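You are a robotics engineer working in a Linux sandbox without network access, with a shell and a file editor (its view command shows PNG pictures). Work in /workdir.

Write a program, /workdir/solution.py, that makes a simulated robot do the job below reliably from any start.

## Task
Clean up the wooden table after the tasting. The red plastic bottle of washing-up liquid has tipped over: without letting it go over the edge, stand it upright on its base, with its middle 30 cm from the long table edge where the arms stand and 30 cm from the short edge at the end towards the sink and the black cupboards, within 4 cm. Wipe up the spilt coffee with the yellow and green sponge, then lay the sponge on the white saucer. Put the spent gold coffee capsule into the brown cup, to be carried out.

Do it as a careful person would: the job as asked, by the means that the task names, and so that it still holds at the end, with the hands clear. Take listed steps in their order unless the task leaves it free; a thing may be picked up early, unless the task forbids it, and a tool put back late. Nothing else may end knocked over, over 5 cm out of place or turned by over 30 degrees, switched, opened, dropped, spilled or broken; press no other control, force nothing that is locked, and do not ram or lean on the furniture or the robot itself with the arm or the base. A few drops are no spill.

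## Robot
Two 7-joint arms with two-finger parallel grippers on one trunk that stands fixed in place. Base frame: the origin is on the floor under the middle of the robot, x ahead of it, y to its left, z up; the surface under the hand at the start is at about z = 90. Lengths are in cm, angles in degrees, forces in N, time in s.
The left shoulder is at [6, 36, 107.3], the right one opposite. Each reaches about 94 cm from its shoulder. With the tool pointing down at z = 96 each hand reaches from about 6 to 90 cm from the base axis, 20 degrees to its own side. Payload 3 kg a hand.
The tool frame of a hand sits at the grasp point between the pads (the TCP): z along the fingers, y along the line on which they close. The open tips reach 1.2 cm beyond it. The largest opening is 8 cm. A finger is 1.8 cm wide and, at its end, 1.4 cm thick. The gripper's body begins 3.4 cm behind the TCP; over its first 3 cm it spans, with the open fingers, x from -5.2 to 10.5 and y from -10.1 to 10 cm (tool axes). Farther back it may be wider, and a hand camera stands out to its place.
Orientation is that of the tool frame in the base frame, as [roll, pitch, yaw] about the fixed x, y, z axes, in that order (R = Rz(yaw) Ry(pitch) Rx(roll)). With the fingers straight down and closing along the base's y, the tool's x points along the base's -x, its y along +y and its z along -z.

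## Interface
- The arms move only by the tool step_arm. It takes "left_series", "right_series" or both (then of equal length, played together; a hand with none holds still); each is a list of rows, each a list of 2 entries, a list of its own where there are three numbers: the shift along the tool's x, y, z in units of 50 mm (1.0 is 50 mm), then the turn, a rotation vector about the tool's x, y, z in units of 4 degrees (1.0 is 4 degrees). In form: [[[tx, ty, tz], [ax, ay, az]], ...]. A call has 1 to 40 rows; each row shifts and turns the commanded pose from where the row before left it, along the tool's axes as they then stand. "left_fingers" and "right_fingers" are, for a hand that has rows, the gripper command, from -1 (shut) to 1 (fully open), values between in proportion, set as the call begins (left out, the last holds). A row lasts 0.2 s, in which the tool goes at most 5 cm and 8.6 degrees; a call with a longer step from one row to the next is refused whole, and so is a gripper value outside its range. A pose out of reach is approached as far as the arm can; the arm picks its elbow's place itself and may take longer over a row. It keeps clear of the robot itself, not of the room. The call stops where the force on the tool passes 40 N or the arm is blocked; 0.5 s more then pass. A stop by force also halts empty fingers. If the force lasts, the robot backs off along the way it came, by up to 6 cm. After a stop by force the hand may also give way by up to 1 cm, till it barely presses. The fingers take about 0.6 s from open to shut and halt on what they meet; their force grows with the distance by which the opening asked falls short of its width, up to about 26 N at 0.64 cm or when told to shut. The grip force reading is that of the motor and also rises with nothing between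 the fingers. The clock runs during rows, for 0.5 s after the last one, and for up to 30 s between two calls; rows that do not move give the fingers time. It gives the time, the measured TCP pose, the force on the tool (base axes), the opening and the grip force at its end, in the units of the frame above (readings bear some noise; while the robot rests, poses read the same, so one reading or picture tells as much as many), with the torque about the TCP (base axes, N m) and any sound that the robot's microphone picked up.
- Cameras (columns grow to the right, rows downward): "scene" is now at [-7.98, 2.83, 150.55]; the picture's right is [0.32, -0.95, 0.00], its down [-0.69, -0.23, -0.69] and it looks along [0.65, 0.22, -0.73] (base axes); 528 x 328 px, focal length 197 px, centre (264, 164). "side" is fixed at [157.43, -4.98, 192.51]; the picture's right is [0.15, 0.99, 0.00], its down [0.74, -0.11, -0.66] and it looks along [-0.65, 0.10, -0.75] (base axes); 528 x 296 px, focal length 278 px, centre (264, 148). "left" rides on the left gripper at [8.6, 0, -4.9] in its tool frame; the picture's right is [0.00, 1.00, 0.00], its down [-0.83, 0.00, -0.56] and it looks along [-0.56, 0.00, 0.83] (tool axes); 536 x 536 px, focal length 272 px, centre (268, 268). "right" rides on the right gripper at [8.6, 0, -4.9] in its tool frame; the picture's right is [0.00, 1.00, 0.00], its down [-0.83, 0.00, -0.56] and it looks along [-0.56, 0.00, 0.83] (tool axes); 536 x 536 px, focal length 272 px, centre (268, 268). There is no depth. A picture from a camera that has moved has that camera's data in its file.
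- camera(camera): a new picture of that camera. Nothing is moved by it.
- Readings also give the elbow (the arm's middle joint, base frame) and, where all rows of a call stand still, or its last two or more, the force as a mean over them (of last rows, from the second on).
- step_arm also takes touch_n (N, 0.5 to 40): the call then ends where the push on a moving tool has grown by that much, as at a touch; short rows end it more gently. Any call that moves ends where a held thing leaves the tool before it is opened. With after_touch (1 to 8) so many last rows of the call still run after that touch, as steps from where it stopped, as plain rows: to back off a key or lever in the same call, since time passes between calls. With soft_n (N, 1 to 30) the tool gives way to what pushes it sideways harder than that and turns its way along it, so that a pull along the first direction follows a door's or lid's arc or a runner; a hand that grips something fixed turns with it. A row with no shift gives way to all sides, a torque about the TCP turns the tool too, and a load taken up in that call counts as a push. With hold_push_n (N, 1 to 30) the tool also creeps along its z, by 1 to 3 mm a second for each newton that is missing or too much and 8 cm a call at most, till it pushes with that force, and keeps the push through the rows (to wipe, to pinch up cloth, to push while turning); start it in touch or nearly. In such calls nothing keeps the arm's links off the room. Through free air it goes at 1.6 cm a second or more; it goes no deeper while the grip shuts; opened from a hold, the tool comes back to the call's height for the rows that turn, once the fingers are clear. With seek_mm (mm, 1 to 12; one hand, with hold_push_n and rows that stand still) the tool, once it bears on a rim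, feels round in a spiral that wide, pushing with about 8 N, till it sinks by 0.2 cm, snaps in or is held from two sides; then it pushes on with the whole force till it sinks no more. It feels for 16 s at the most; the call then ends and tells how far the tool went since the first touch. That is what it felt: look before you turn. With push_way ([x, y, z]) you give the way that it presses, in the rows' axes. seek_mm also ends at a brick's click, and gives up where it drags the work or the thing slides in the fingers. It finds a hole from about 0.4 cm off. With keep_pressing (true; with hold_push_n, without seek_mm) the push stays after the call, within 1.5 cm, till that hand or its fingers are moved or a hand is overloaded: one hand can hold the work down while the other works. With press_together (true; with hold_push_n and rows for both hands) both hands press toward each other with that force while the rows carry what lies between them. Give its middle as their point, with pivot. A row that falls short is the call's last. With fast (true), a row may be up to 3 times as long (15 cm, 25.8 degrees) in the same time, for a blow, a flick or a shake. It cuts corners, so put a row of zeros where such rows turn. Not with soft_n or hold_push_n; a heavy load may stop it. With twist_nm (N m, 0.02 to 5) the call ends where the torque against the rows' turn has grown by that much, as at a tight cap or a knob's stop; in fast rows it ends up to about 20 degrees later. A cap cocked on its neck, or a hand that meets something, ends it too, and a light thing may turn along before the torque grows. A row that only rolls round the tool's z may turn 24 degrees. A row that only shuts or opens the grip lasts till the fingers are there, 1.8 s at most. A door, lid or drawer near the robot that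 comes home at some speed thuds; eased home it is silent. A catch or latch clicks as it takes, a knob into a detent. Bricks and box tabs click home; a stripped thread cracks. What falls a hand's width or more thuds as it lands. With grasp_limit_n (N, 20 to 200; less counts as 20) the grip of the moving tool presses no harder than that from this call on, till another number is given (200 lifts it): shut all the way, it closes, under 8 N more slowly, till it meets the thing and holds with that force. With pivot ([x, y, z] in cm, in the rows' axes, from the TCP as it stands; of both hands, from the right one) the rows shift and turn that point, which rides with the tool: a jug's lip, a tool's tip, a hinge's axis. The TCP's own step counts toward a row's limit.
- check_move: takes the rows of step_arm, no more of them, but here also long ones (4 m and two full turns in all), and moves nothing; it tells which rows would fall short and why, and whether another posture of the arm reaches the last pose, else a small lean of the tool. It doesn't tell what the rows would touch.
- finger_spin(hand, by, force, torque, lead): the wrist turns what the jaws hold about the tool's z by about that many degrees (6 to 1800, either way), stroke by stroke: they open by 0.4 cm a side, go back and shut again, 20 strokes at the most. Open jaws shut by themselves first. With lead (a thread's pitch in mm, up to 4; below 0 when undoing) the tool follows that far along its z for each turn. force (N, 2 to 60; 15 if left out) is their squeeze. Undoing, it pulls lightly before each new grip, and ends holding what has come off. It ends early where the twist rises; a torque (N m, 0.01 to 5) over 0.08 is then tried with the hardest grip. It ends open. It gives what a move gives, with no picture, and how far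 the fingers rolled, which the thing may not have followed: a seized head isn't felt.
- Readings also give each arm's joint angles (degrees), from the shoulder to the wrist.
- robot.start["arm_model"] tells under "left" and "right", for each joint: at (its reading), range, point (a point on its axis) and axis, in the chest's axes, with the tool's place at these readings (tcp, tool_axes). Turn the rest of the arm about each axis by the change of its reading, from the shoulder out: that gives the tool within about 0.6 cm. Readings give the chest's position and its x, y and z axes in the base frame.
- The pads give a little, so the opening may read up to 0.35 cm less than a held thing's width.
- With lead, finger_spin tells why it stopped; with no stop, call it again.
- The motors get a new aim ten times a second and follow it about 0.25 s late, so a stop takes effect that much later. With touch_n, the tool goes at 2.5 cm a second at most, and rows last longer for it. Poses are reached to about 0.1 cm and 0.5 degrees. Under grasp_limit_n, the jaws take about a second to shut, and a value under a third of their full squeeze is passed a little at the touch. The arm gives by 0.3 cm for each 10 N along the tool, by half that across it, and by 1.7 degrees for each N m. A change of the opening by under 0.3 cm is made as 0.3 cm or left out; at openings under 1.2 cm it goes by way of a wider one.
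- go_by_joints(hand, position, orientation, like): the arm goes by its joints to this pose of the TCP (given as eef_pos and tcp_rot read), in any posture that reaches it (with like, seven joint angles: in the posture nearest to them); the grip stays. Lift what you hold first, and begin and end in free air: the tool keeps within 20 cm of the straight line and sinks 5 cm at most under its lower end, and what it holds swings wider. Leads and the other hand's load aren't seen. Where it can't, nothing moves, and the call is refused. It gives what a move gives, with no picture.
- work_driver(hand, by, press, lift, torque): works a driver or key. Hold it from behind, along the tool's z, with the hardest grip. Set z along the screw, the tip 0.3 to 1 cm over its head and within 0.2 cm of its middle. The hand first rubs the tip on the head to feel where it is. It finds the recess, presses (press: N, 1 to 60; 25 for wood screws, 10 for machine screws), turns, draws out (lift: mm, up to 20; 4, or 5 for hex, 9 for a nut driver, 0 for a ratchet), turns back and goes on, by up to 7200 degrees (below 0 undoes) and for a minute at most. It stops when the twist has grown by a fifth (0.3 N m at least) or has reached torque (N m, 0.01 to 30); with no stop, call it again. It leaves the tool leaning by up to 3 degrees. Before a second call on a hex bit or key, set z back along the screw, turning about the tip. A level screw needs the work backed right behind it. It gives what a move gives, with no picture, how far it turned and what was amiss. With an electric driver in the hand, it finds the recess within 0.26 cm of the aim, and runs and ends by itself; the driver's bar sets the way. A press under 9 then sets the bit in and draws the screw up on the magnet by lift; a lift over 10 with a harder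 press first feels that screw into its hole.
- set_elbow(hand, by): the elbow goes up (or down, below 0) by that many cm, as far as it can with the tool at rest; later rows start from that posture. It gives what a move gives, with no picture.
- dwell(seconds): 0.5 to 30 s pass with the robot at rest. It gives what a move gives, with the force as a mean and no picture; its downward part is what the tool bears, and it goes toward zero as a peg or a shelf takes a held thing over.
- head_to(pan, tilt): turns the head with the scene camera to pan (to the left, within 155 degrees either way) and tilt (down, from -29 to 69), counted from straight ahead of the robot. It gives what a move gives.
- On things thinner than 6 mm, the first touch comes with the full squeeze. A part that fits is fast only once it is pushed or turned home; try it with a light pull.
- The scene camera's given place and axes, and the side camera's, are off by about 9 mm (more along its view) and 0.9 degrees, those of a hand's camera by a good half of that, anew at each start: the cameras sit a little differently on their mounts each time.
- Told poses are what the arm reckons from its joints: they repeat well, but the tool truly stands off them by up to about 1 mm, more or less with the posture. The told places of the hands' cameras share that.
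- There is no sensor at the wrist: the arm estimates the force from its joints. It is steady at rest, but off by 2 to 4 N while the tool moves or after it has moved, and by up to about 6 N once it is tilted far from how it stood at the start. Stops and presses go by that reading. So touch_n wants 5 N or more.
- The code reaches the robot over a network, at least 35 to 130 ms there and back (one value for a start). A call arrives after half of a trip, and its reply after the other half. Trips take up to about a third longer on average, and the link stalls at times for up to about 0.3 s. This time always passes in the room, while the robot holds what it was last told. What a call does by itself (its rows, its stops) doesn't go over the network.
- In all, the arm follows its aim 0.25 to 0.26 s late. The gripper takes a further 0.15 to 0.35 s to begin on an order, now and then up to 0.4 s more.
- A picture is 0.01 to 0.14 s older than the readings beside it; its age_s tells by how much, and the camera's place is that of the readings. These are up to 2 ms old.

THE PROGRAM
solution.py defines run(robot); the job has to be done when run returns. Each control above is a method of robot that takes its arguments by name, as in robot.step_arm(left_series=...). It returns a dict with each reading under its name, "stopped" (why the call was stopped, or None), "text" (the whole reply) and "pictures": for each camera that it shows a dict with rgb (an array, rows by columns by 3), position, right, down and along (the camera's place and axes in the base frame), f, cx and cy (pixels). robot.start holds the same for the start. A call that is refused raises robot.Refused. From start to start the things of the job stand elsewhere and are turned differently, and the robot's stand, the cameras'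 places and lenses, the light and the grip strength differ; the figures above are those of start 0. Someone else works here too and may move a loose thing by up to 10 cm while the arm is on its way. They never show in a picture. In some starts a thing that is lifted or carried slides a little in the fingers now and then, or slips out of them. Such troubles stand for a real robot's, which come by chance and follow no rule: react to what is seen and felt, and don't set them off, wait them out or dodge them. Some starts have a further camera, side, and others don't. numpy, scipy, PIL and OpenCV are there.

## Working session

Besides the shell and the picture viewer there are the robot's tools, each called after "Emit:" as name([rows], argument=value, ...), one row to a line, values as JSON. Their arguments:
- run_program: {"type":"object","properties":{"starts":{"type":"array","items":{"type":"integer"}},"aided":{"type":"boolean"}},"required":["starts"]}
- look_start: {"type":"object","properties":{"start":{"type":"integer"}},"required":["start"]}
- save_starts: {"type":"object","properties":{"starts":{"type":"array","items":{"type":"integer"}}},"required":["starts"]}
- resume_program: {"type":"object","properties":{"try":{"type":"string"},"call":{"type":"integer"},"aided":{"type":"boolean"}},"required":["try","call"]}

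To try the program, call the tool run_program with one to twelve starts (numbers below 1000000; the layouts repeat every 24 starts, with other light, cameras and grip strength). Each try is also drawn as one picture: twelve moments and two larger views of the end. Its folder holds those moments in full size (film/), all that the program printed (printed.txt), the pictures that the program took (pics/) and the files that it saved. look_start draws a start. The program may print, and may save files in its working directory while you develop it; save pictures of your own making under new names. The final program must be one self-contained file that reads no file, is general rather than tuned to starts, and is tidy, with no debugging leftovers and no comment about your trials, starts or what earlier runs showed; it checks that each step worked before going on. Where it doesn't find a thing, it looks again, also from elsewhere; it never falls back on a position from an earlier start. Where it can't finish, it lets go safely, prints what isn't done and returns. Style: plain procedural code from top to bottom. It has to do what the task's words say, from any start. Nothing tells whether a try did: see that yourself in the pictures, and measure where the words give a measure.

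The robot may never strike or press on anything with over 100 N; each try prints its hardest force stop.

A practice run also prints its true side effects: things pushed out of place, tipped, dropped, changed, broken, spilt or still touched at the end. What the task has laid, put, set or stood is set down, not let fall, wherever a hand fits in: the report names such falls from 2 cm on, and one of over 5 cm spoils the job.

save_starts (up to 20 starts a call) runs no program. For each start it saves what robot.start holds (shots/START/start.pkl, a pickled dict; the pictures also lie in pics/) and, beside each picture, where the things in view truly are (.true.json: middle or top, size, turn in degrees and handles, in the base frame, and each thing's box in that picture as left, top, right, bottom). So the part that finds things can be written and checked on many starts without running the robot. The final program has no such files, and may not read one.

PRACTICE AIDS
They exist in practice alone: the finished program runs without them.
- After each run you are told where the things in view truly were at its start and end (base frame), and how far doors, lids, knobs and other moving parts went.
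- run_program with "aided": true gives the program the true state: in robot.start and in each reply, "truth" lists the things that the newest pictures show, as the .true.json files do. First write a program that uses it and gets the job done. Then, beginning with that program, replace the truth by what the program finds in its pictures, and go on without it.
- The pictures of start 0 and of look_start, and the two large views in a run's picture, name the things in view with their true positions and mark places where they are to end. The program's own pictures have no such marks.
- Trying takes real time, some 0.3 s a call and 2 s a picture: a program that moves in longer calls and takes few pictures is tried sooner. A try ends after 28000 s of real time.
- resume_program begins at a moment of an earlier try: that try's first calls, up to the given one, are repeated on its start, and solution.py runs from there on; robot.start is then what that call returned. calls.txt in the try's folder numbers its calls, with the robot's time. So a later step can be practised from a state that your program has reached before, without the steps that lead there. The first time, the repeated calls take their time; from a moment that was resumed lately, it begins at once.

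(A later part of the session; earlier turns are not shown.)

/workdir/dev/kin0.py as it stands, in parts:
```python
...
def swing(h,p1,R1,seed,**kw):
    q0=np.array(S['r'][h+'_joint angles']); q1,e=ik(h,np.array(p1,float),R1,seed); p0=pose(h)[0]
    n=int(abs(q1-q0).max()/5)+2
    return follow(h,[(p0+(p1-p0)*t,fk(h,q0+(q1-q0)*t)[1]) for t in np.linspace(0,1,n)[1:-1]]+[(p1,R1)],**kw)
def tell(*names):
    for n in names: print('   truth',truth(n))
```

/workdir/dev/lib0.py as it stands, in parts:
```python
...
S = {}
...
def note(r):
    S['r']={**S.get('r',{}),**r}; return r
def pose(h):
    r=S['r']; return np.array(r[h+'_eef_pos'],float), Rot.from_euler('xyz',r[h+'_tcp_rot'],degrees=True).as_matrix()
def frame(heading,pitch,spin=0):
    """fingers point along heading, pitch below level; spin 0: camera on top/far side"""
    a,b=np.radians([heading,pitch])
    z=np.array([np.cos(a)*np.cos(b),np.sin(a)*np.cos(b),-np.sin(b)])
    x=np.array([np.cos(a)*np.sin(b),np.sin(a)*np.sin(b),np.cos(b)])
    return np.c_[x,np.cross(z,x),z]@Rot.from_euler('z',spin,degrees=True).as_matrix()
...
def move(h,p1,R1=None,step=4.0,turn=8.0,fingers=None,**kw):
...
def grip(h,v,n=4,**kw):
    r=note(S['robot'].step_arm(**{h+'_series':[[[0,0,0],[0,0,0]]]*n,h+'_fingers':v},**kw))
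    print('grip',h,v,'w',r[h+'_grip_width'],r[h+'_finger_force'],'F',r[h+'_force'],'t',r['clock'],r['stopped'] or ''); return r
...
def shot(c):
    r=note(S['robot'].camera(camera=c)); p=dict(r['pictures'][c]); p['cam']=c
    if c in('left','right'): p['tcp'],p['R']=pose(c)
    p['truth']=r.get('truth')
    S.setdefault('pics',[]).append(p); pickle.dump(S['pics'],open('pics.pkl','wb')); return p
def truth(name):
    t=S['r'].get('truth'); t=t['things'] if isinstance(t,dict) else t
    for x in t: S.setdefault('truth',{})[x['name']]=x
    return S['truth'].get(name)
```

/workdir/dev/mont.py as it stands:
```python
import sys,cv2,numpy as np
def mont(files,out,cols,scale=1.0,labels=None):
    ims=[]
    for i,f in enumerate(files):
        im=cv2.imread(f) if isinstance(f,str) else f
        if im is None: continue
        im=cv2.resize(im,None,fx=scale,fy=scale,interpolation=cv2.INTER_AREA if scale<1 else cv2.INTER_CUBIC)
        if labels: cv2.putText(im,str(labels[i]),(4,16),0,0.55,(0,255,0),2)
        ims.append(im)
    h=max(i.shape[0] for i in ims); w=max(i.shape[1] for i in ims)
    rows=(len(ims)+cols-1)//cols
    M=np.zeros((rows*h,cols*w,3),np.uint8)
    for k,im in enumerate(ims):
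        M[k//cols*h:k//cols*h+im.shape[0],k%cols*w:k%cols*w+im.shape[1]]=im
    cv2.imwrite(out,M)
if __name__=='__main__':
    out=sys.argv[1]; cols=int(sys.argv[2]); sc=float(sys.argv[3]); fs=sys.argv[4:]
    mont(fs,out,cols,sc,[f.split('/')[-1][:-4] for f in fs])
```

Emit:
run_program(starts=[10], aided=true)

```text
start 10: the program ran to its end; ended at 34 s after 23 calls; force stops 0; side effects: sponge was laid on the spill, not wiped over it; picture: runs/007_start10/film.png
truly, at the start (base frame, cm): washing-up liquid middle [53.6, 3.1, 92.5], turned -91.0 degrees; tasting table top [70.0, 12.5, 90.0], turned -90.0 degrees; sponge middle [39.3, 36.6, 91.6]; saucer middle [59.9, 32.9, 91.0], turned 112.0 degrees; coffee capsule middle [78.4, 22.7, 91.3], turned 15.0 degrees; coffee cup middle [99.0, 15.6, 92.9], turned -157.0 degrees; kitchen scale tare button middle [55.1, 47.5, 91.9], slid to -0.0 (shut 0.0, open 0.2); tamper middle [39.6, 3.0, 94.1], turned -90.0 degrees; kitchen scale middle [63.7, 53.0, 90.9], turned -90.0 degrees
truly, at the end (base frame, cm): washing-up liquid middle [53.6, 3.1, 92.5], turned -91.0 degrees; tasting table top [70.0, 12.5, 90.0], turned -90.0 degrees; sponge middle [39.3, 36.6, 91.6]; saucer middle [59.9, 32.9, 91.0], turned 112.0 degrees; coffee capsule middle [97.8, 14.6, 92.0], turned 27.0 degrees; coffee cup middle [99.0, 15.6, 92.9], turned -157.0 degrees; server lid middle [88.3, 43.3, 101.7], turned -86.0 degrees; coffee server middle [88.2, 44.4, 96.0], turned -86.0 degrees; coffee bag middle [89.2, -3.1, 99.2], turned -109.0 degrees; kitchen scale middle [63.7, 53.0, 90.9], turned -90.0 degrees; tamper middle [39.6, 3.0, 94.1], turned -90.0 degrees
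truly, parts that move: kitchen scale tare button slides from 0 (shut) to 2 (open) mm: -0 at the start, -0 to -0 on the way, -0 at the end
-178.4] t 18.2 
   truth {'name': 'coffee capsule', 'centre': [78.4, 22.8, 103.4], 'size': [3.7, 3.7, 2.6], 'yaw': 15.0, 'tilt': 1, 'foot_top_z': [102.0, 104.7]}
move left [ 90.15  16.84 104.  ] err [-0.06  0.06  0.03] rot 0.3 F [-1.2, 0.1, 2.9] T [-0.04, 0.22, 0.02] w 2.59 40.3 q [10.0, 44.1, 3.5, 75.5, -5.6, 15.6, -176.3] t 20.0 
move left [ 96.   15.5 100. ] err [0.06 0.02 0.03] rot 0.2 F [-1.0, 0.0, 1.8] T [-0.15, 0.23, 0.12] w 2.45 40.2 q [11.0, 67.4, 4.3, 39.8, -5.9, 27.9, -177.6] t 21.4 
   truth {'name': 'coffee capsule', 'centre': [96.6, 15.4, 99.3], 'size': [3.7, 3.7, 2.6], 'yaw': 17.0, 'tilt': 35, 'foot_top_z': [96.8, 101.8]}
move left [96.  15.5 94.2] err [-0.04  0.04  1.44] rot 0.2 F [0.1, -0.9, 3.6] T [0.07, 0.2, 0.3] w 2.45 39.8 q [10.8, 70.8, 4.4, 40.0, -6.6, 24.2, -177.3] t 25.6 stopped in row 18 (left hand): the force on the tool changed by as much as was asked; the commanded pose now lies on the row's line, as far along as the tool got
   truth {'name': 'coffee capsule', 'centre': [96.6, 15.4, 94.9], 'size': [3.7, 3.7, 2.6], 'yaw': 17.0, 'tilt': 35, 'foot_top_z': [92.4, 97.5]}
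   truth {'name': 'coffee cup', 'centre': [99.0, 15.6, 92.9], 'size': [12.5, 9.9, 5.9], 'yaw': -157.0, 'tilt': 0, 'foot_top_z': [90.0, 95.9], 'handles': [[104.2, 17.9, 93.4]]}
move left [95.96 15.54 96.04] err [-0.01  0.01 -0.03] rot 0.0 F [-1.6, -1.0, 1.7] T [0.14, 0.18, 0.14] w 2.45 40.1 q [10.8, 70.3, 4.5, 40.4, -6.6, 24.3, -177.2] t 26.6 
   truth {'name': 'coffee capsule', 'centre': [96.5, 15.4, 95.3], 'size': [3.7, 3.7, 2.6], 'yaw': 17.0, 'tilt': 35, 'foot_top_z': [92.8, 97.8]}
grip left -0.12750000000000006 w 3.46 0.1 F [-1.6, -1.0, 1.7] t 28.8 
   truth {'name': 'coffee capsule', 'centre': [97.8, 14.6, 92.0], 'size': [3.7, 3.7, 2.6], 'yaw': 27.0, 'tilt': 0, 'foot_top_z': [90.7, 93.3]}
   truth {'name': 'coffee cup', 'centre': [99.0, 15.6, 92.9], 'size': [12.5, 9.9, 5.9], 'yaw': -157.0, 'tilt': 0, 'foot_top_z': [90.0, 95.9], 'handles': [[104.2, 17.9, 93.4]]}
move left [ 96.   15.5 100. ] err [-0.03  0.04 -0.02] rot 0.1 F [0.2, 0.8, -0.2] T [-0.09, 0.01, -0.23] w 3.46 0.0 q [10.6, 66.8, 5.0, 40.9, -6.9, 27.4, -177.2] t 30.3 
move left [ 92.1   16.39 106.  ] err [-0.05  0.03  0.  ] rot 0.3 F [-1.3, -0.7, 1.6] T [0.13, 0.01, 0.04] w 3.46 0.2 q [8.7, 47.9, 6.0, 66.2, -7.9, 21.0, -176.0] t 31.4 
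move left [ 71.62  21.06 115.  ] err [ 0.01 -0.07  0.11] rot 0.3 F [0.1, 0.1, 0.0] T [-0.02, 0.12, -0.04] w 3.46 0.0 q [4.4, 5.5, 8.7, 110.5, -1.6, 33.9, -179.1] t 33.5
```

```bash
cd /workdir; R=$(ls -d runs/* | tail -1); sed -e 's/T \[[^]]*\]//' $R/printed.txt | cut -c1-230 | head -14; python3 dev/mont.py dev/m.png 4 0.7 $(ls $R/pics/*.png | grep -v 000_ | grep -v side| sort| head -8)
```

```text
move right [ 35.  -46.8 125. ] err [0.   0.02 0.07] rot 0.1 F [-2.4, 0.8, -0.4]  w 7.99 0.0 q [15.2, -48.5, -21.5, 130.4, -15.8, 95.9, -1.1] t 2.8 
follow left [ 78.4  22.7 112. ] err [-0.05 -0.07  0.09] rot 0.4 F [-1.7, 1.5, 0.3]  w 7.99 0.0 q [7.1, 27.9, 4.7, 75.0, -2.7, 67.2, -178.9] t 10.2 
move left [78.4 22.7 98. ] err [-0.02 -0.07 -0.01] rot 0.1 F [-1.6, 1.5, 0.5]  w 5.18 0.0 q [6.2, 33.1, 5.3, 87.7, -4.0, 49.4, -177.9] t 11.6 
move left [78.4 22.7 92. ] err [-0.01 -0.01 -0.05] rot 0.0 F [0.6, 0.6, -0.3]  w 5.18 0.1 q [7.4, 37.5, 3.6, 89.6, -3.5, 43.0, -178.2] t 13.5 
grip left -1 w 2.59 40.1 F [0.8, 0.5, -0.7] t 15.7 
   truth {'name': 'coffee capsule', 'centre': [78.4, 22.8, 91.4], 'size': [3.7, 3.7, 2.6], 'yaw': 15.0, 'tilt': 1, 'foot_top_z': [90.0, 92.8]}
move left [ 78.4  22.7 104. ] err [ 0.1   0.05 -0.05] rot 0.1 F [-0.9, -0.4, -0.6]  w 2.59 39.9 q [6.3, 30.0, 5.3, 83.6, -3.4, 56.6, -178.4] t 18.2 
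   truth {'name': 'coffee capsule', 'centre': [78.4, 22.8, 103.4], 'size': [3.7, 3.7, 2.6], 'yaw': 15.0, 'tilt': 1, 'foot_top_z': [102.0, 104.7]}
move left [ 90.15  16.84 104.  ] err [-0.06  0.06  0.03] rot 0.3 F [-1.2, 0.1, 2.9]  w 2.59 40.3 q [10.0, 44.1, 3.5, 75.5, -5.6, 15.6, -176.3] t 20.0 
move left [ 96.   15.5 100. ] err [0.06 0.02 0.03] rot 0.2 F [-1.0, 0.0, 1.8]  w 2.45 40.2 q [11.0, 67.4, 4.3, 39.8, -5.9, 27.9, -177.6] t 21.4 
   truth {'name': 'coffee capsule', 'centre': [96.6, 15.4, 99.3], 'size': [3.7, 3.7, 2.6], 'yaw': 17.0, 'tilt': 35, 'foot_top_z': [96.8, 101.8]}
move left [96.  15.5 94.2] err [-0.04  0.04  1.44] rot 0.2 F [0.1, -0.9, 3.6]  w 2.45 39.8 q [10.8, 70.8, 4.4, 40.0, -6.6, 24.2, -177.3] t 25.6 stopped in row 18 (left hand): the force on the tool changed by as much as was asked; 
   truth {'name': 'coffee capsule', 'centre': [96.6, 15.4, 94.9], 'size': [3.7, 3.7, 2.6], 'yaw': 17.0, 'tilt': 35, 'foot_top_z': [92.4, 97.5]}
   truth {'name': 'coffee cup', 'centre': [99.0, 15.6, 92.9], 'size': [12.5, 9.9, 5.9], 'yaw': -157.0, 'tilt': 0, 'foot_top_z': [90.0, 95.9], 'handles': [[104.2, 17.9, 93.4]]}
```

View /workdir/dev/m.png

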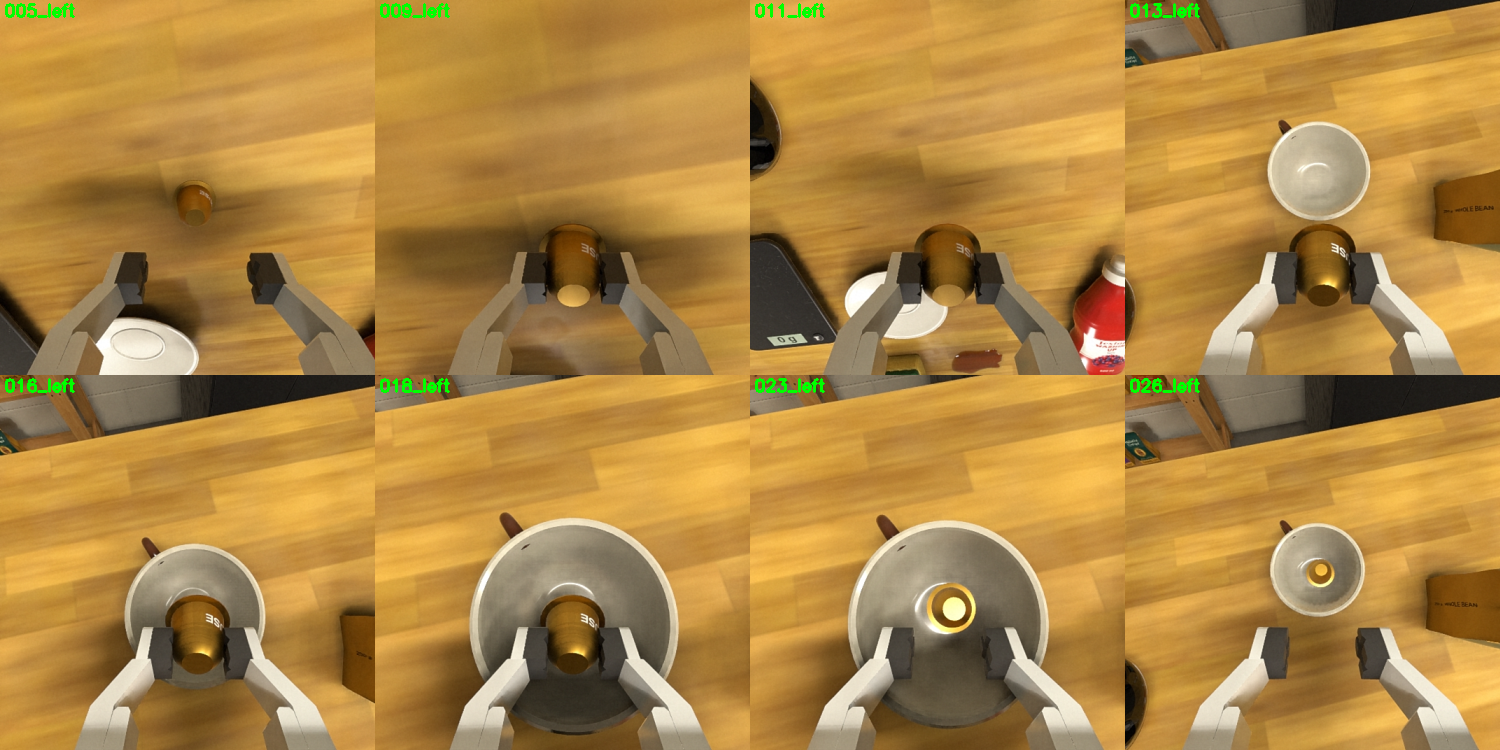

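```bash
cd /workdir; cat > dev/e6.py <<'E'
def run(robot):
    S['robot']=robot; note(robot.start); S['model']=robot.start['arm_model']
    move('left',[30,55,125])
    B=truth('washing-up liquid'); b=np.array(B['centre']); hd=B['yaw']+90
    ax=np.array([np.cos(np.radians(hd)),np.sin(np.radians(hd)),0]); lat=np.array([-ax[1],ax[0],0])
    sa=np.array(truth('saucer')['centre']); ss=(sa-b)@ax+11.25; sl=(sa-b)@lat; print('saucer s,l',ss,sl)
    s,op=(9.0,8) if ss>17 else (21.9,3.0)
    g=b+ax*(s-11.25); g[2]=92.9; R=frame(hd,90 if s<15 else 100)
    swing('right',g+[0,0,20],R,[40,20,0,90,0,90,-140]); shot('right')
    move('right',g+[0,0,6],fingers=op/4-1); shot('right')
    move('right',g,step=0.6,touch_n=5); shot('right'); shot('scene'); tell('washing-up liquid','saucer')
    grip('right',-1,6); tell('washing-up liquid','saucer')
    d=-np.sign(sl)*lat+(0.4*ax if s>15 else 0*ax)
    for k in (2,4,6,8,10):
        move('right',g+d*k,step=0.4); tell('washing-up liquid','saucer'); print(S['r']['text'].split('head pan')[1])
    shot('scene')
    grip('right',op/4-1,5); move('right',pose('right')[0]+[0,0,20]); shot('right')
E
cat dev/lib0.py dev/kin0.py dev/e6.py > solution.py
```

```text
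(no output)
```

Emit:
run_program(starts=[3,14,19], aided=true)

```text
start 3: the program ran to its end; ended at 26 s after 18 calls; force stops 0; side effects: sponge was laid on the spill, not wiped over it; picture: runs/008_start3/film.png
truly, at the start (base frame, cm): washing-up liquid middle [52.8, 17.9, 92.5], turned -115.0 degrees; tasting table top [70.0, 32.4, 90.0], turned -90.0 degrees; sponge middle [24.9, 66.3, 91.6]; saucer middle [57.3, 22.8, 93.5], turned -3.0 degrees; coffee capsule middle [77.0, 21.8, 91.3], turned 127.0 degrees; coffee cup middle [100.6, 32.5, 92.9], turned 179.0 degrees; tamper middle [34.6, 23.0, 94.1], turned -90.0 degrees; kitchen scale tare button middle [50.0, 67.5, 91.9], slid to -0.0 (shut 0.0, open 0.2)
truly, at the end (base frame, cm): washing-up liquid middle [53.0, 17.8, 92.5], turned -117.0 degrees; tasting table top [70.0, 32.4, 90.0], turned -90.0 degrees; sponge middle [24.9, 66.3, 91.6]; saucer middle [57.4, 22.7, 93.5], turned -2.0 degrees; coffee capsule middle [77.0, 21.8, 91.3], turned 127.0 degrees; coffee cup middle [100.6, 32.5, 92.9], turned 179.0 degrees; coffee bag middle [89.2, 16.9, 99.2], turned -109.0 degrees; teaspoon middle [90.0, -5.0, 90.7], turned -90.0 degrees; tamper middle [34.6, 23.0, 94.1], turned -90.0 degrees; kitchen scale tare button middle [50.0, 67.5, 91.9], slid to -0.0 (shut 0.0, open 0.2)
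truly, parts that move: kitchen scale tare button slides from 0 (shut) to 2 (open) mm: -0 at the start, -0 to -0 on the way, -0 at the end
, 11.5, 56.7, -4.3, 82.2, -53.7] t 14.9 
   truth {'name': 'washing-up liquid', 'centre': [53.3, 17.2, 92.7], 'size': [7.8, 5.0, 22.5], 'yaw': -116.0, 'tilt': 98, 'foot_top_z': [88.2, 97.2]}
   truth {'name': 'saucer', 'centre': [57.8, 22.2, 93.7], 'size': [15.0, 14.8, 2.0], 'yaw': 1.0, 'tilt': 158, 'foot_top_z': [89.0, 98.4]}
, tilt: [19.4, 44.4]
move right [62.21  9.1  92.9 ] err [-0.06 -0.2  -0.76] rot 0.7 F [-0.4, -0.5, 0.8] T [-0.02, -0.06, -0.08] w 0.0 22.6 q [30.4, 48.8, 11.4, 65.6, -4.3, 78.0, -55.0] t 16.9 
   truth {'name': 'washing-up liquid', 'centre': [53.0, 17.8, 92.5], 'size': [7.8, 5.0, 22.5], 'yaw': -117.0, 'tilt': 90, 'foot_top_z': [89.9, 95.1]}
   truth {'name': 'saucer', 'centre': [57.4, 22.7, 93.5], 'size': [15.0, 14.8, 2.0], 'yaw': -2.0, 'tilt': 160, 'foot_top_z': [88.9, 98.0]}
, tilt: [19.4, 44.4]
move right [62.09  6.95 92.9 ] err [ 0.01 -0.01 -0.01] rot 0.0 F [-1.3, 0.9, 0.5] T [-0.1, -0.15, -0.06] w 0.0 22.2 q [28.7, 45.3, 11.4, 70.7, -4.0, 76.5, -56.2] t 18.6 
   truth {'name': 'washing-up liquid', 'centre': [53.0, 17.8, 92.5], 'size': [7.8, 5.0, 22.5], 'yaw': -117.0, 'tilt': 90, 'foot_top_z': [89.9, 95.1]}
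   truth {'name': 'saucer', 'centre': [57.4, 22.7, 93.5], 'size': [15.0, 14.8, 2.0], 'yaw': -2.0, 'tilt': 160, 'foot_top_z': [88.9, 98.0]}
, tilt: [19.4, 44.4]
move right [61.97  4.8  92.9 ] err [0.04 0.02 0.03] rot 0.1 F [-1.6, 1.1, 1.3] T [-0.14, 0.07, -0.03] w 0.0 23.0 q [27.0, 42.1, 11.4, 76.0, -3.9, 74.5, -57.5] t 20.4 
   truth {'name': 'washing-up liquid', 'centre': [53.0, 17.8, 92.5], 'size': [7.8, 5.0, 22.5], 'yaw': -117.0, 'tilt': 90, 'foot_top_z': [89.9, 95.1]}
   truth {'name': 'saucer', 'centre': [57.4, 22.7, 93.5], 'size': [15.0, 14.8, 2.0], 'yaw': -2.0, 'tilt': 160, 'foot_top_z': [88.9, 98.0]}
, tilt: [19.4, 44.4]
move right [61.85  2.65 92.9 ] err [ 0.01 -0.05  0.08] rot 0.0 F [-1.0, 0.1, 0.3] T [-0.18, -0.06, -0.11] w 0.0 22.9 q [25.3, 39.1, 11.3, 81.0, -3.7, 72.5, -58.9] t 22.1 
   truth {'name': 'washing-up liquid', 'centre': [53.0, 17.8, 92.5], 'size': [7.8, 5.0, 22.5], 'yaw': -117.0, 'tilt': 90, 'foot_top_z': [89.9, 95.1]}
   truth {'name': 'saucer', 'centre': [57.4, 22.7, 93.5], 'size': [15.0, 14.8, 2.0], 'yaw': -2.0, 'tilt': 160, 'foot_top_z': [88.9, 98.0]}
, tilt: [19.4, 44.4]
grip right -0.25 w 3.0 0.0 F [-0.9, -0.5, 0.5] t 24.2 
move right [ 61.86   2.62 112.93] err [-0.09 -0.01 -0.04] rot 0.2 F [-0.2, -0.1, -0.8] T [-0.08, -0.08, -0.02] w 3.0 0.1 q [25.9, 35.1, 12.7, 58.2, -3.2, 99.1, -58.3] t 25.7

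start 14: the program ran to its end; ended at 30 s after 18 calls; force stops 0; side effects: saucer was pushed out of place; sponge was laid on the spill, not wiped over it; picture: runs/008_start14/film.png
truly, at the start (base frame, cm): washing-up liquid middle [53.6, -9.0, 92.5], turned -96.0 degrees; tasting table top [70.0, 2.5, 90.0], turned -90.0 degrees; sponge middle [45.3, 27.1, 91.6]; saucer middle [55.7, -3.2, 93.6], turned 138.0 degrees; coffee capsule middle [83.1, -0.2, 91.3], turned -146.0 degrees; coffee cup middle [95.5, 10.9, 92.9], turned -165.0 degrees; kitchen scale tare button middle [54.2, 37.5, 91.9], slid to -0.0 (shut 0.0, open 0.2); kitchen scale middle [62.8, 43.0, 90.9], turned -90.0 degrees; server lid middle [88.3, 33.3, 101.7], turned -86.0 degrees; tamper middle [38.8, -7.0, 94.1], turned -90.0 degrees; coffee server middle [88.2, 34.4, 96.0], turned -86.0 degrees
truly, at the end (base frame, cm): washing-up liquid middle [56.6, -19.3, 92.5], turned -97.0 degrees; tasting table top [70.0, 2.5, 90.0], turned -90.0 degrees; sponge middle [45.3, 27.1, 91.6]; saucer middle [57.1, -5.4, 91.0], turned 154.0 degrees; coffee capsule middle [83.1, -0.2, 91.3], turned -146.0 degrees; coffee cup middle [95.5, 10.9, 92.9], turned -165.0 degrees; coffee bag middle [89.2, -13.1, 99.2], turned -109.0 degrees; teaspoon middle [90.0, -35.0, 90.7], turned -90.0 degrees; tamper middle [38.8, -7.0, 94.1], turned -90.0 degrees; kitchen scale tare button middle [54.2, 37.5, 91.9], slid to -0.0 (shut 0.0, open 0.2)
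truly, parts that move: kitchen scale tare button slides from 0 (shut) to 2 (open) mm: -0 at the start, -0 to -0 on the way, -0 at the end
1, 98.8, -2.5, 61.8, -150.6] t 19.3 
   truth {'name': 'washing-up liquid', 'centre': [54.2, -10.9, 92.5], 'size': [7.8, 5.0, 22.5], 'yaw': -97.0, 'tilt': 90, 'foot_top_z': [89.8, 95.1]}
   truth {'name': 'saucer', 'centre': [56.2, -4.1, 93.5], 'size': [15.0, 14.8, 2.0], 'yaw': 144.0, 'tilt': 160, 'foot_top_z': [89.3, 97.7]}
, tilt: [3.6, 45.0]
move right [ 65.36 -14.26  92.9 ] err [-0.03 -0.05 -0.03] rot 0.3 F [1.9, 3.3, 0.7] T [0.03, 0.35, -0.38] w 1.69 40.5 q [7.1, 28.7, 13.7, 99.2, -2.5, 61.8, -152.5] t 21.1 
   truth {'name': 'washing-up liquid', 'centre': [54.8, -13.0, 92.5], 'size': [7.8, 5.0, 22.5], 'yaw': -97.0, 'tilt': 90, 'foot_top_z': [89.8, 95.1]}
   truth {'name': 'saucer', 'centre': [56.4, -5.5, 93.5], 'size': [15.0, 14.8, 2.0], 'yaw': 149.0, 'tilt': 160, 'foot_top_z': [89.3, 97.6]}
, tilt: [3.6, 45.0]
move right [ 65.95 -16.33  92.9 ] err [ 0.08  0.03 -0.04] rot 0.2 F [1.6, 1.8, 0.3] T [0.11, 0.42, -0.35] w 1.69 40.8 q [5.6, 28.8, 13.3, 98.9, -2.6, 62.2, -154.4] t 22.9 
   truth {'name': 'washing-up liquid', 'centre': [55.5, -15.0, 92.5], 'size': [7.8, 5.0, 22.5], 'yaw': -97.0, 'tilt': 90, 'foot_top_z': [89.8, 95.1]}
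   truth {'name': 'saucer', 'centre': [56.8, -6.2, 93.4], 'size': [15.0, 14.8, 2.0], 'yaw': 154.0, 'tilt': 161, 'foot_top_z': [89.3, 97.5]}
, tilt: [3.6, 45.0]
move right [ 66.54 -18.4   92.9 ] err [-0.06  0.04  0.03] rot 0.1 F [0.2, 1.5, -0.3] T [0.04, 0.16, -0.25] w 1.69 41.4 q [4.1, 28.5, 12.9, 99.3, -2.7, 62.1, -156.2] t 24.8 
   truth {'name': 'washing-up liquid', 'centre': [55.9, -17.1, 92.5], 'size': [7.8, 5.0, 22.5], 'yaw': -97.0, 'tilt': 90, 'foot_top_z': [89.9, 95.2]}
   truth {'name': 'saucer', 'centre': [57.0, -6.4, 93.1], 'size': [15.0, 14.8, 2.0], 'yaw': 156.0, 'tilt': 163, 'foot_top_z': [89.4, 96.7]}
, tilt: [3.6, 45.0]
move right [ 67.12 -20.48  92.9 ] err [ 0.05 -0.04 -0.05] rot 0.3 F [1.3, 1.4, 0.7] T [0.02, 0.36, -0.21] w 1.69 40.4 q [4.4, 28.5, 10.3, 99.0, -1.8, 62.3, -159.0] t 26.6 
   truth {'name': 'washing-up liquid', 'centre': [56.6, -19.3, 92.5], 'size': [7.8, 5.0, 22.5], 'yaw': -97.0, 'tilt': 90, 'foot_top_z': [89.9, 95.1]}
   truth {'name': 'saucer', 'centre': [57.1, -5.4, 91.0], 'size': [15.0, 14.8, 2.0], 'yaw': 154.0, 'tilt': 180, 'foot_top_z': [90.0, 92.0]}
, tilt: [3.6, 45.0]
grip right -0.25 w 3.01 0.1 F [1.0, 0.4, 0.6] t 28.6 
move right [ 67.15 -20.51 112.96] err [ 0.08 -0.07 -0.03] rot 0.2 F [0.9, -0.8, 0.6] T [0.19, 0.25, 0.0] w 3.01 0.0 q [3.3, 20.3, 12.2, 81.4, -0.6, 87.9, -158.7] t 30.2

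start 19: the program ran to its end; ended at 30 s after 18 calls; force stops 0; side effects: saucer was pushed out of place; sponge was laid on the spill, not wiped over it; picture: runs/008_start19/film.png
truly, at the start (base frame, cm): washing-up liquid middle [46.6, 2.9, 92.5], turned -108.0 degrees; tasting table top [70.0, 7.5, 90.0], turned -90.0 degrees; sponge middle [34.1, 30.9, 91.6]; saucer middle [55.2, 5.7, 93.5], turned -44.0 degrees; coffee capsule middle [51.0, 30.1, 91.3], turned 27.0 degrees; coffee cup middle [94.8, 24.4, 92.9], turned 10.0 degrees; kitchen scale tare button middle [47.4, 48.9, 91.9], slid to -0.0 (shut 0.0, open 0.2); kitchen scale middle [56.0, 54.4, 90.9], turned -90.0 degrees; tamper middle [32.0, 4.4, 94.1], turned -90.0 degrees
truly, at the end (base frame, cm): washing-up liquid middle [43.5, -6.7, 92.5], turned -108.0 degrees; tasting table top [70.0, 7.5, 90.0], turned -90.0 degrees; sponge middle [34.1, 30.9, 91.6]; saucer middle [56.5, 5.1, 91.0], turned -29.0 degrees; coffee capsule middle [51.0, 30.1, 91.3], turned 27.0 degrees; coffee cup middle [94.8, 24.4, 92.9], turned 10.0 degrees; tamper middle [32.0, 4.4, 94.1], turned -90.0 degrees; kitchen scale tare button middle [47.4, 48.9, 91.9], slid to -0.0 (shut 0.0, open 0.2); kitchen scale middle [56.0, 54.4, 90.9], turned -90.0 degrees
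truly, parts that move: kitchen scale tare button slides from 0 (shut) to 2 (open) mm: -0 at the start, -0 to -0 on the way, -0 at the end
.2 q [35.8, 9.4, 9.1, 129.7, -2.1, 41.3, -115.8] t 18.3 
   truth {'name': 'washing-up liquid', 'centre': [46.0, 1.0, 92.5], 'size': [7.8, 5.0, 22.5], 'yaw': -108.0, 'tilt': 90, 'foot_top_z': [89.9, 95.0]}
   truth {'name': 'saucer', 'centre': [55.7, 4.8, 93.3], 'size': [15.0, 14.8, 2.0], 'yaw': -37.0, 'tilt': 162, 'foot_top_z': [89.4, 97.1]}
, tilt: [4.9, 34.9]
move right [43.22 -0.21 92.9 ] err [ 0.04  0.06 -0.05] rot 0.1 F [0.4, 1.5, -2.6] T [-0.12, 0.3, 0.05] w 7.57 33.6 q [35.0, 7.0, 8.9, 133.1, -1.6, 40.3, -117.1] t 19.9 
   truth {'name': 'washing-up liquid', 'centre': [45.4, -0.8, 92.5], 'size': [7.8, 5.0, 22.5], 'yaw': -108.0, 'tilt': 90, 'foot_top_z': [90.0, 95.1]}
   truth {'name': 'saucer', 'centre': [55.9, 4.4, 93.0], 'size': [15.0, 14.8, 2.0], 'yaw': -32.0, 'tilt': 164, 'foot_top_z': [89.8, 96.2]}
, tilt: [4.9, 34.9]
move right [42.61 -2.11 92.9 ] err [0.03 0.02 0.05] rot 0.1 F [1.5, 2.6, -2.4] T [-0.27, 0.18, 0.02] w 7.57 33.3 q [34.2, 4.2, 8.6, 136.6, -1.1, 39.4, -118.6] t 21.8 
   truth {'name': 'washing-up liquid', 'centre': [44.8, -2.8, 92.6], 'size': [7.8, 5.0, 22.5], 'yaw': -108.0, 'tilt': 90, 'foot_top_z': [90.1, 95.1]}
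   truth {'name': 'saucer', 'centre': [56.5, 5.1, 91.0], 'size': [15.0, 14.8, 2.0], 'yaw': -29.0, 'tilt': 180, 'foot_top_z': [90.0, 92.0]}
, tilt: [4.9, 34.9]
move right [41.99 -4.01 92.9 ] err [ 0.05 -0.04  0.02] rot 0.0 F [0.7, 3.1, -2.1] T [-0.34, 0.31, 0.06] w 7.57 34.0 q [33.4, 1.6, 8.2, 140.0, -0.4, 38.5, -120.2] t 23.6 
   truth {'name': 'washing-up liquid', 'centre': [44.2, -4.7, 92.6], 'size': [7.8, 5.0, 22.5], 'yaw': -108.0, 'tilt': 90, 'foot_top_z': [90.1, 95.1]}
   truth {'name': 'saucer', 'centre': [56.5, 5.1, 91.0], 'size': [15.0, 14.8, 2.0], 'yaw': -29.0, 'tilt': 180, 'foot_top_z': [90.0, 92.0]}
, tilt: [4.9, 34.9]
move right [41.37 -5.92 92.9 ] err [-0.02 -0.05 -0.06] rot 0.0 F [0.6, 2.7, -2.1] T [-0.22, 0.25, 0.19] w 7.57 33.7 q [32.7, -1.0, 7.6, 143.5, 0.2, 37.7, -121.9] t 25.2 
   truth {'name': 'washing-up liquid', 'centre': [43.5, -6.7, 92.5], 'size': [7.8, 5.0, 22.5], 'yaw': -108.0, 'tilt': 90, 'foot_top_z': [90.0, 95.0]}
   truth {'name': 'saucer', 'centre': [56.5, 5.1, 91.0], 'size': [15.0, 14.8, 2.0], 'yaw': -29.0, 'tilt': 180, 'foot_top_z': [90.0, 92.0]}
, tilt: [4.9, 34.9]
grip right 1.0 w 8.0 0.0 F [0.3, 1.7, 0.6] t 28.1 
move right [ 41.36  -5.95 112.89] err [-0.06 -0.04  0.08] rot 0.1 F [1.1, 1.5, -1.8] T [-0.19, 0.2, -0.01] w 8.0 0.0 q [36.5, -16.8, 3.6, 128.1, 1.0, 68.8, -122.7] t 29.7
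```

```bash
cd /workdir; for R in $(ls -d runs/* | tail -3); do echo $R; grep -E "saucer|grip|stopped|sound|washing" $R/printed.txt | sed -e "s/'size': \[[^]]*\],//; s/'foot.*//; s/{'name'://; s/truth//" | cut -c1-150 | paste - - | head -12; done; python3 dev/mont.py dev/m.png 4 0.7 $(for R in $(ls -d runs/* | tail -3); do ls $R/pics/*right.png | grep -v 000_; done)
```

```text
runs/008_start14
saucer s,l 12.732230893320985 5.987736765998057	     'washing-up liquid', 'centre': [53.6, -9.0, 92.5],  'yaw': -96.0, 'tilt': 90, 
     'saucer', 'centre': [55.7, -3.2, 93.6],  'yaw': 138.0, 'tilt': 159, 	grip right -1 w 1.71 41.5 F [1.2, -0.2, 2.6] t 17.4 
     'washing-up liquid', 'centre': [53.6, -9.0, 92.5],  'yaw': -96.0, 'tilt': 90, 	     'saucer', 'centre': [55.7, -3.2, 93.6],  'yaw': 138.0, 'tilt': 159, 
     'washing-up liquid', 'centre': [54.2, -10.9, 92.5],  'yaw': -97.0, 'tilt': 90, 	     'saucer', 'centre': [56.2, -4.1, 93.5],  'yaw': 144.0, 'tilt': 160, 
     'washing-up liquid', 'centre': [54.8, -13.0, 92.5],  'yaw': -97.0, 'tilt': 90, 	     'saucer', 'centre': [56.4, -5.5, 93.5],  'yaw': 149.0, 'tilt': 160, 
     'washing-up liquid', 'centre': [55.5, -15.0, 92.5],  'yaw': -97.0, 'tilt': 90, 	     'saucer', 'centre': [56.8, -6.2, 93.4],  'yaw': 154.0, 'tilt': 161, 
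     'washing-up liquid', 'centre': [55.9, -17.1, 92.5],  'yaw': -97.0, 'tilt': 90, 	     'saucer', 'centre': [57.0, -6.4, 93.1],  'yaw': 156.0, 'tilt': 163, 
     'washing-up liquid', 'centre': [56.6, -19.3, 92.5],  'yaw': -97.0, 'tilt': 90, 	     'saucer', 'centre': [57.1, -5.4, 91.0],  'yaw': 154.0, 'tilt': 180, 
grip right -0.25 w 3.01 0.1 F [1.0, 0.4, 0.6] t 28.6 	
runs/008_start19
saucer s,l 18.56383845588847 5.3205043972509785	     'washing-up liquid', 'centre': [46.6, 2.9, 92.5],  'yaw': -108.0, 'tilt': 90, 
     'saucer', 'centre': [55.2, 5.7, 93.5],  'yaw': -44.0, 'tilt': 160, 	grip right -1 w 7.57 33.8 F [-0.5, 0.5, -0.1] t 15.8 
     'washing-up liquid', 'centre': [46.6, 2.9, 92.5],  'yaw': -108.0, 'tilt': 90, 	     'saucer', 'centre': [55.2, 5.7, 93.5],  'yaw': -44.0, 'tilt': 160, 
     'washing-up liquid', 'centre': [46.0, 1.0, 92.5],  'yaw': -108.0, 'tilt': 90, 	     'saucer', 'centre': [55.7, 4.8, 93.3],  'yaw': -37.0, 'tilt': 162, 
     'washing-up liquid', 'centre': [45.4, -0.8, 92.5],  'yaw': -108.0, 'tilt': 90, 	     'saucer', 'centre': [55.9, 4.4, 93.0],  'yaw': -32.0, 'tilt': 164, 
     'washing-up liquid', 'centre': [44.8, -2.8, 92.6],  'yaw': -108.0, 'tilt': 90, 	     'saucer', 'centre': [56.5, 5.1, 91.0],  'yaw': -29.0, 'tilt': 180, 
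     'washing-up liquid', 'centre': [44.2, -4.7, 92.6],  'yaw': -108.0, 'tilt': 90, 	     'saucer', 'centre': [56.5, 5.1, 91.0],  'yaw': -29.0, 'tilt': 180, 
     'washing-up liquid', 'centre': [43.5, -6.7, 92.5],  'yaw': -108.0, 'tilt': 90, 	     'saucer', 'centre': [56.5, 5.1, 91.0],  'yaw': -29.0, 'tilt': 180, 
grip right 1.0 w 8.0 0.0 F [0.3, 1.7, 0.6] t 28.1 	
runs/008_start3
saucer s,l 13.257555559135497 6.342690334312734	move right [62.45 13.4  92.9 ] err [0.09 0.03 1.91] rot 0.1 F [-0.3, 0.6, 1.5] T [-0.08, -0.06, -0.14] w 2.98 0.0 q [35.1, 59.2, 11.1, 43.2, -4.8, 89.
     'washing-up liquid', 'centre': [52.9, 17.9, 92.5],  'yaw': -115.0, 'tilt': 91, 	     'saucer', 'centre': [57.3, 22.8, 93.5],  'yaw': -3.0, 'tilt': 160, 
grip right -1 w 0.0 22.7 F [-1.6, 0.0, 1.6] t 12.7 	     'washing-up liquid', 'centre': [53.3, 17.7, 92.5],  'yaw': -111.0, 'tilt': 92, 
     'saucer', 'centre': [57.5, 22.7, 93.5],  'yaw': -1.0, 'tilt': 160, 	     'washing-up liquid', 'centre': [53.3, 17.2, 92.7],  'yaw': -116.0, 'tilt': 98, 
     'saucer', 'centre': [57.8, 22.2, 93.7],  'yaw': 1.0, 'tilt': 158, 	     'washing-up liquid', 'centre': [53.0, 17.8, 92.5],  'yaw': -117.0, 'tilt': 90, 
     'saucer', 'centre': [57.4, 22.7, 93.5],  'yaw': -2.0, 'tilt': 160, 	     'washing-up liquid', 'centre': [53.0, 17.8, 92.5],  'yaw': -117.0, 'tilt': 90, 
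     'saucer', 'centre': [57.4, 22.7, 93.5],  'yaw': -2.0, 'tilt': 160, 	     'washing-up liquid', 'centre': [53.0, 17.8, 92.5],  'yaw': -117.0, 'tilt': 90, 
     'saucer', 'centre': [57.4, 22.7, 93.5],  'yaw': -2.0, 'tilt': 160, 	     'washing-up liquid', 'centre': [53.0, 17.8, 92.5],  'yaw': -117.0, 'tilt': 90, 
     'saucer', 'centre': [57.4, 22.7, 93.5],  'yaw': -2.0, 'tilt': 160, 	grip right -0.25 w 3.0 0.0 F [-0.9, -0.5, 0.5] t 24.2 
```

View /workdir/dev/m.png

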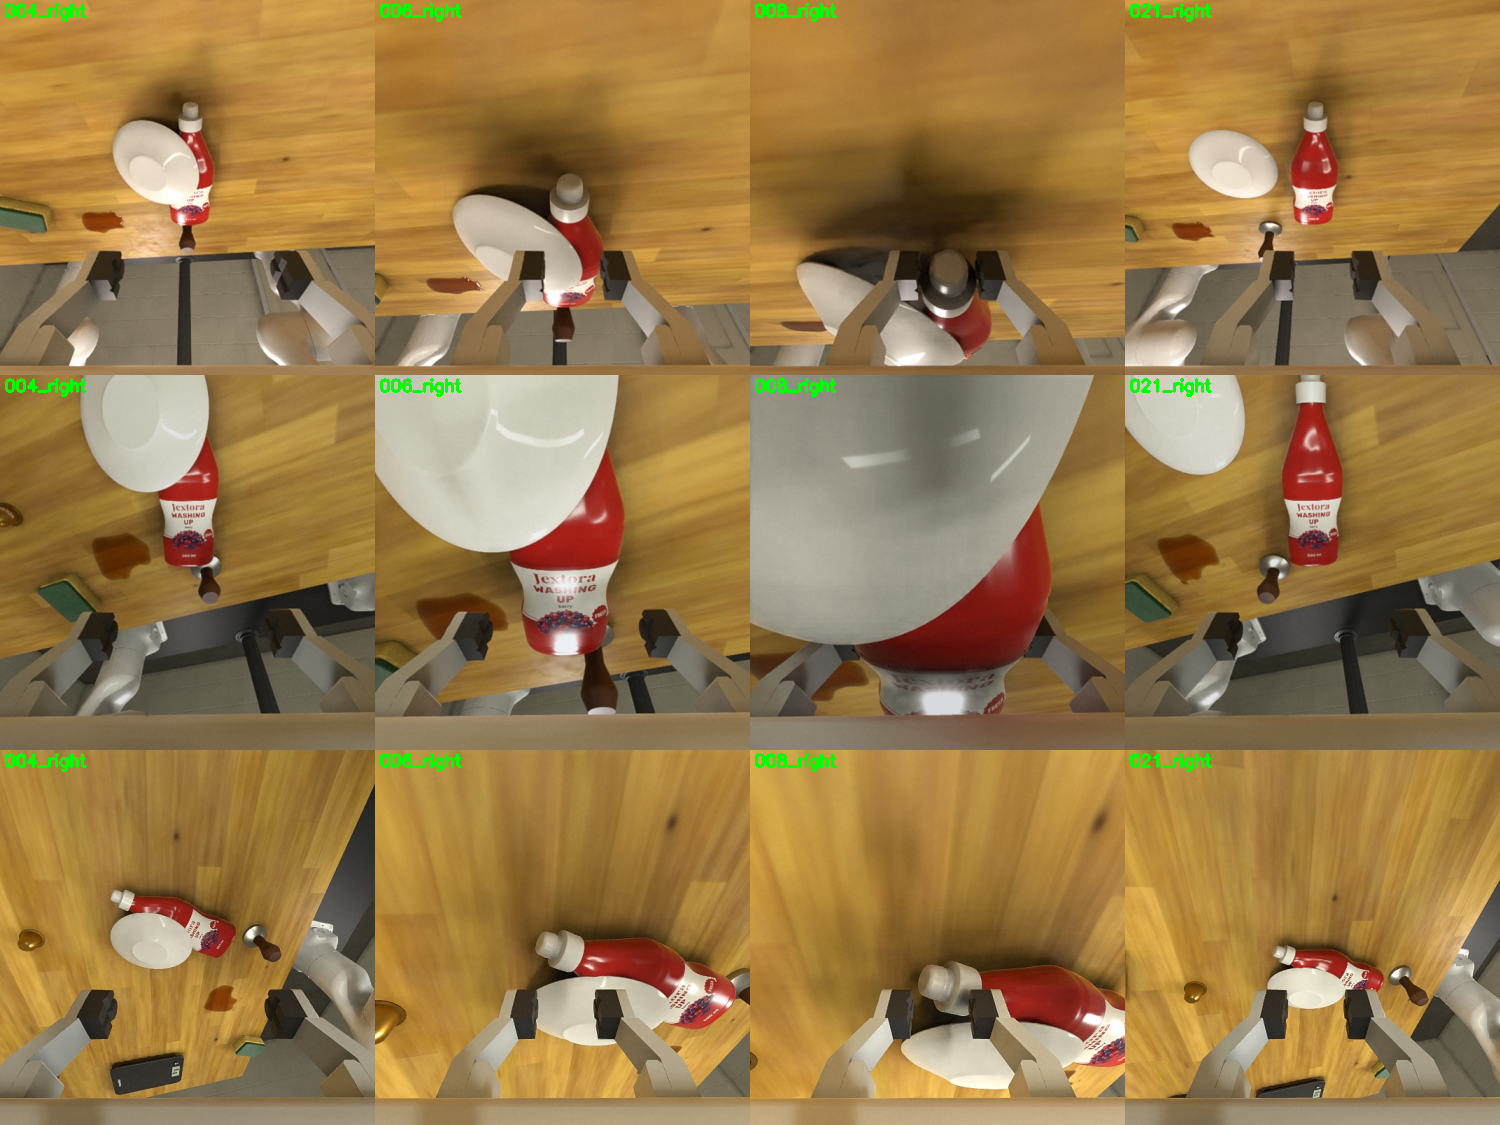

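```bash
cd /workdir; cat > dev/e7.py <<'E'
def run(robot):
    S['robot']=robot; note(robot.start); S['model']=robot.start['arm_model']
    move('right',[30,-45,125])
    sa=np.array(truth('saucer')['centre'])
    d,rot={(55,33):(2.3,0),(63,23):(3.3,0),(60,33):(4.5,0),(53,25):(0,26),(65,19):(0,45),(66,20):(6,0)}[(round(sa[0]),round(sa[1]))]
    g=np.r_[sa[:2],91.9]; R=frame(0,90)
    swing('left',g+[0,0,15],R,[0,20,0,90,0,90,-180]); move('left',g+[0,0,3],fingers=-0.3)
    move('left',g-[0,0,1],step=0.4,touch_n=5)
    p=pose('left')[0]
    move('left',p+[d,0,0],frame(-rot,90),step=0.5,turn=3,hold_push_n=12)
    move('left',pose('left')[0]+[0,0,15]); shot('left')
E
cat dev/lib0.py dev/kin0.py dev/e7.py > solution.py
```

```text
(no output)
```

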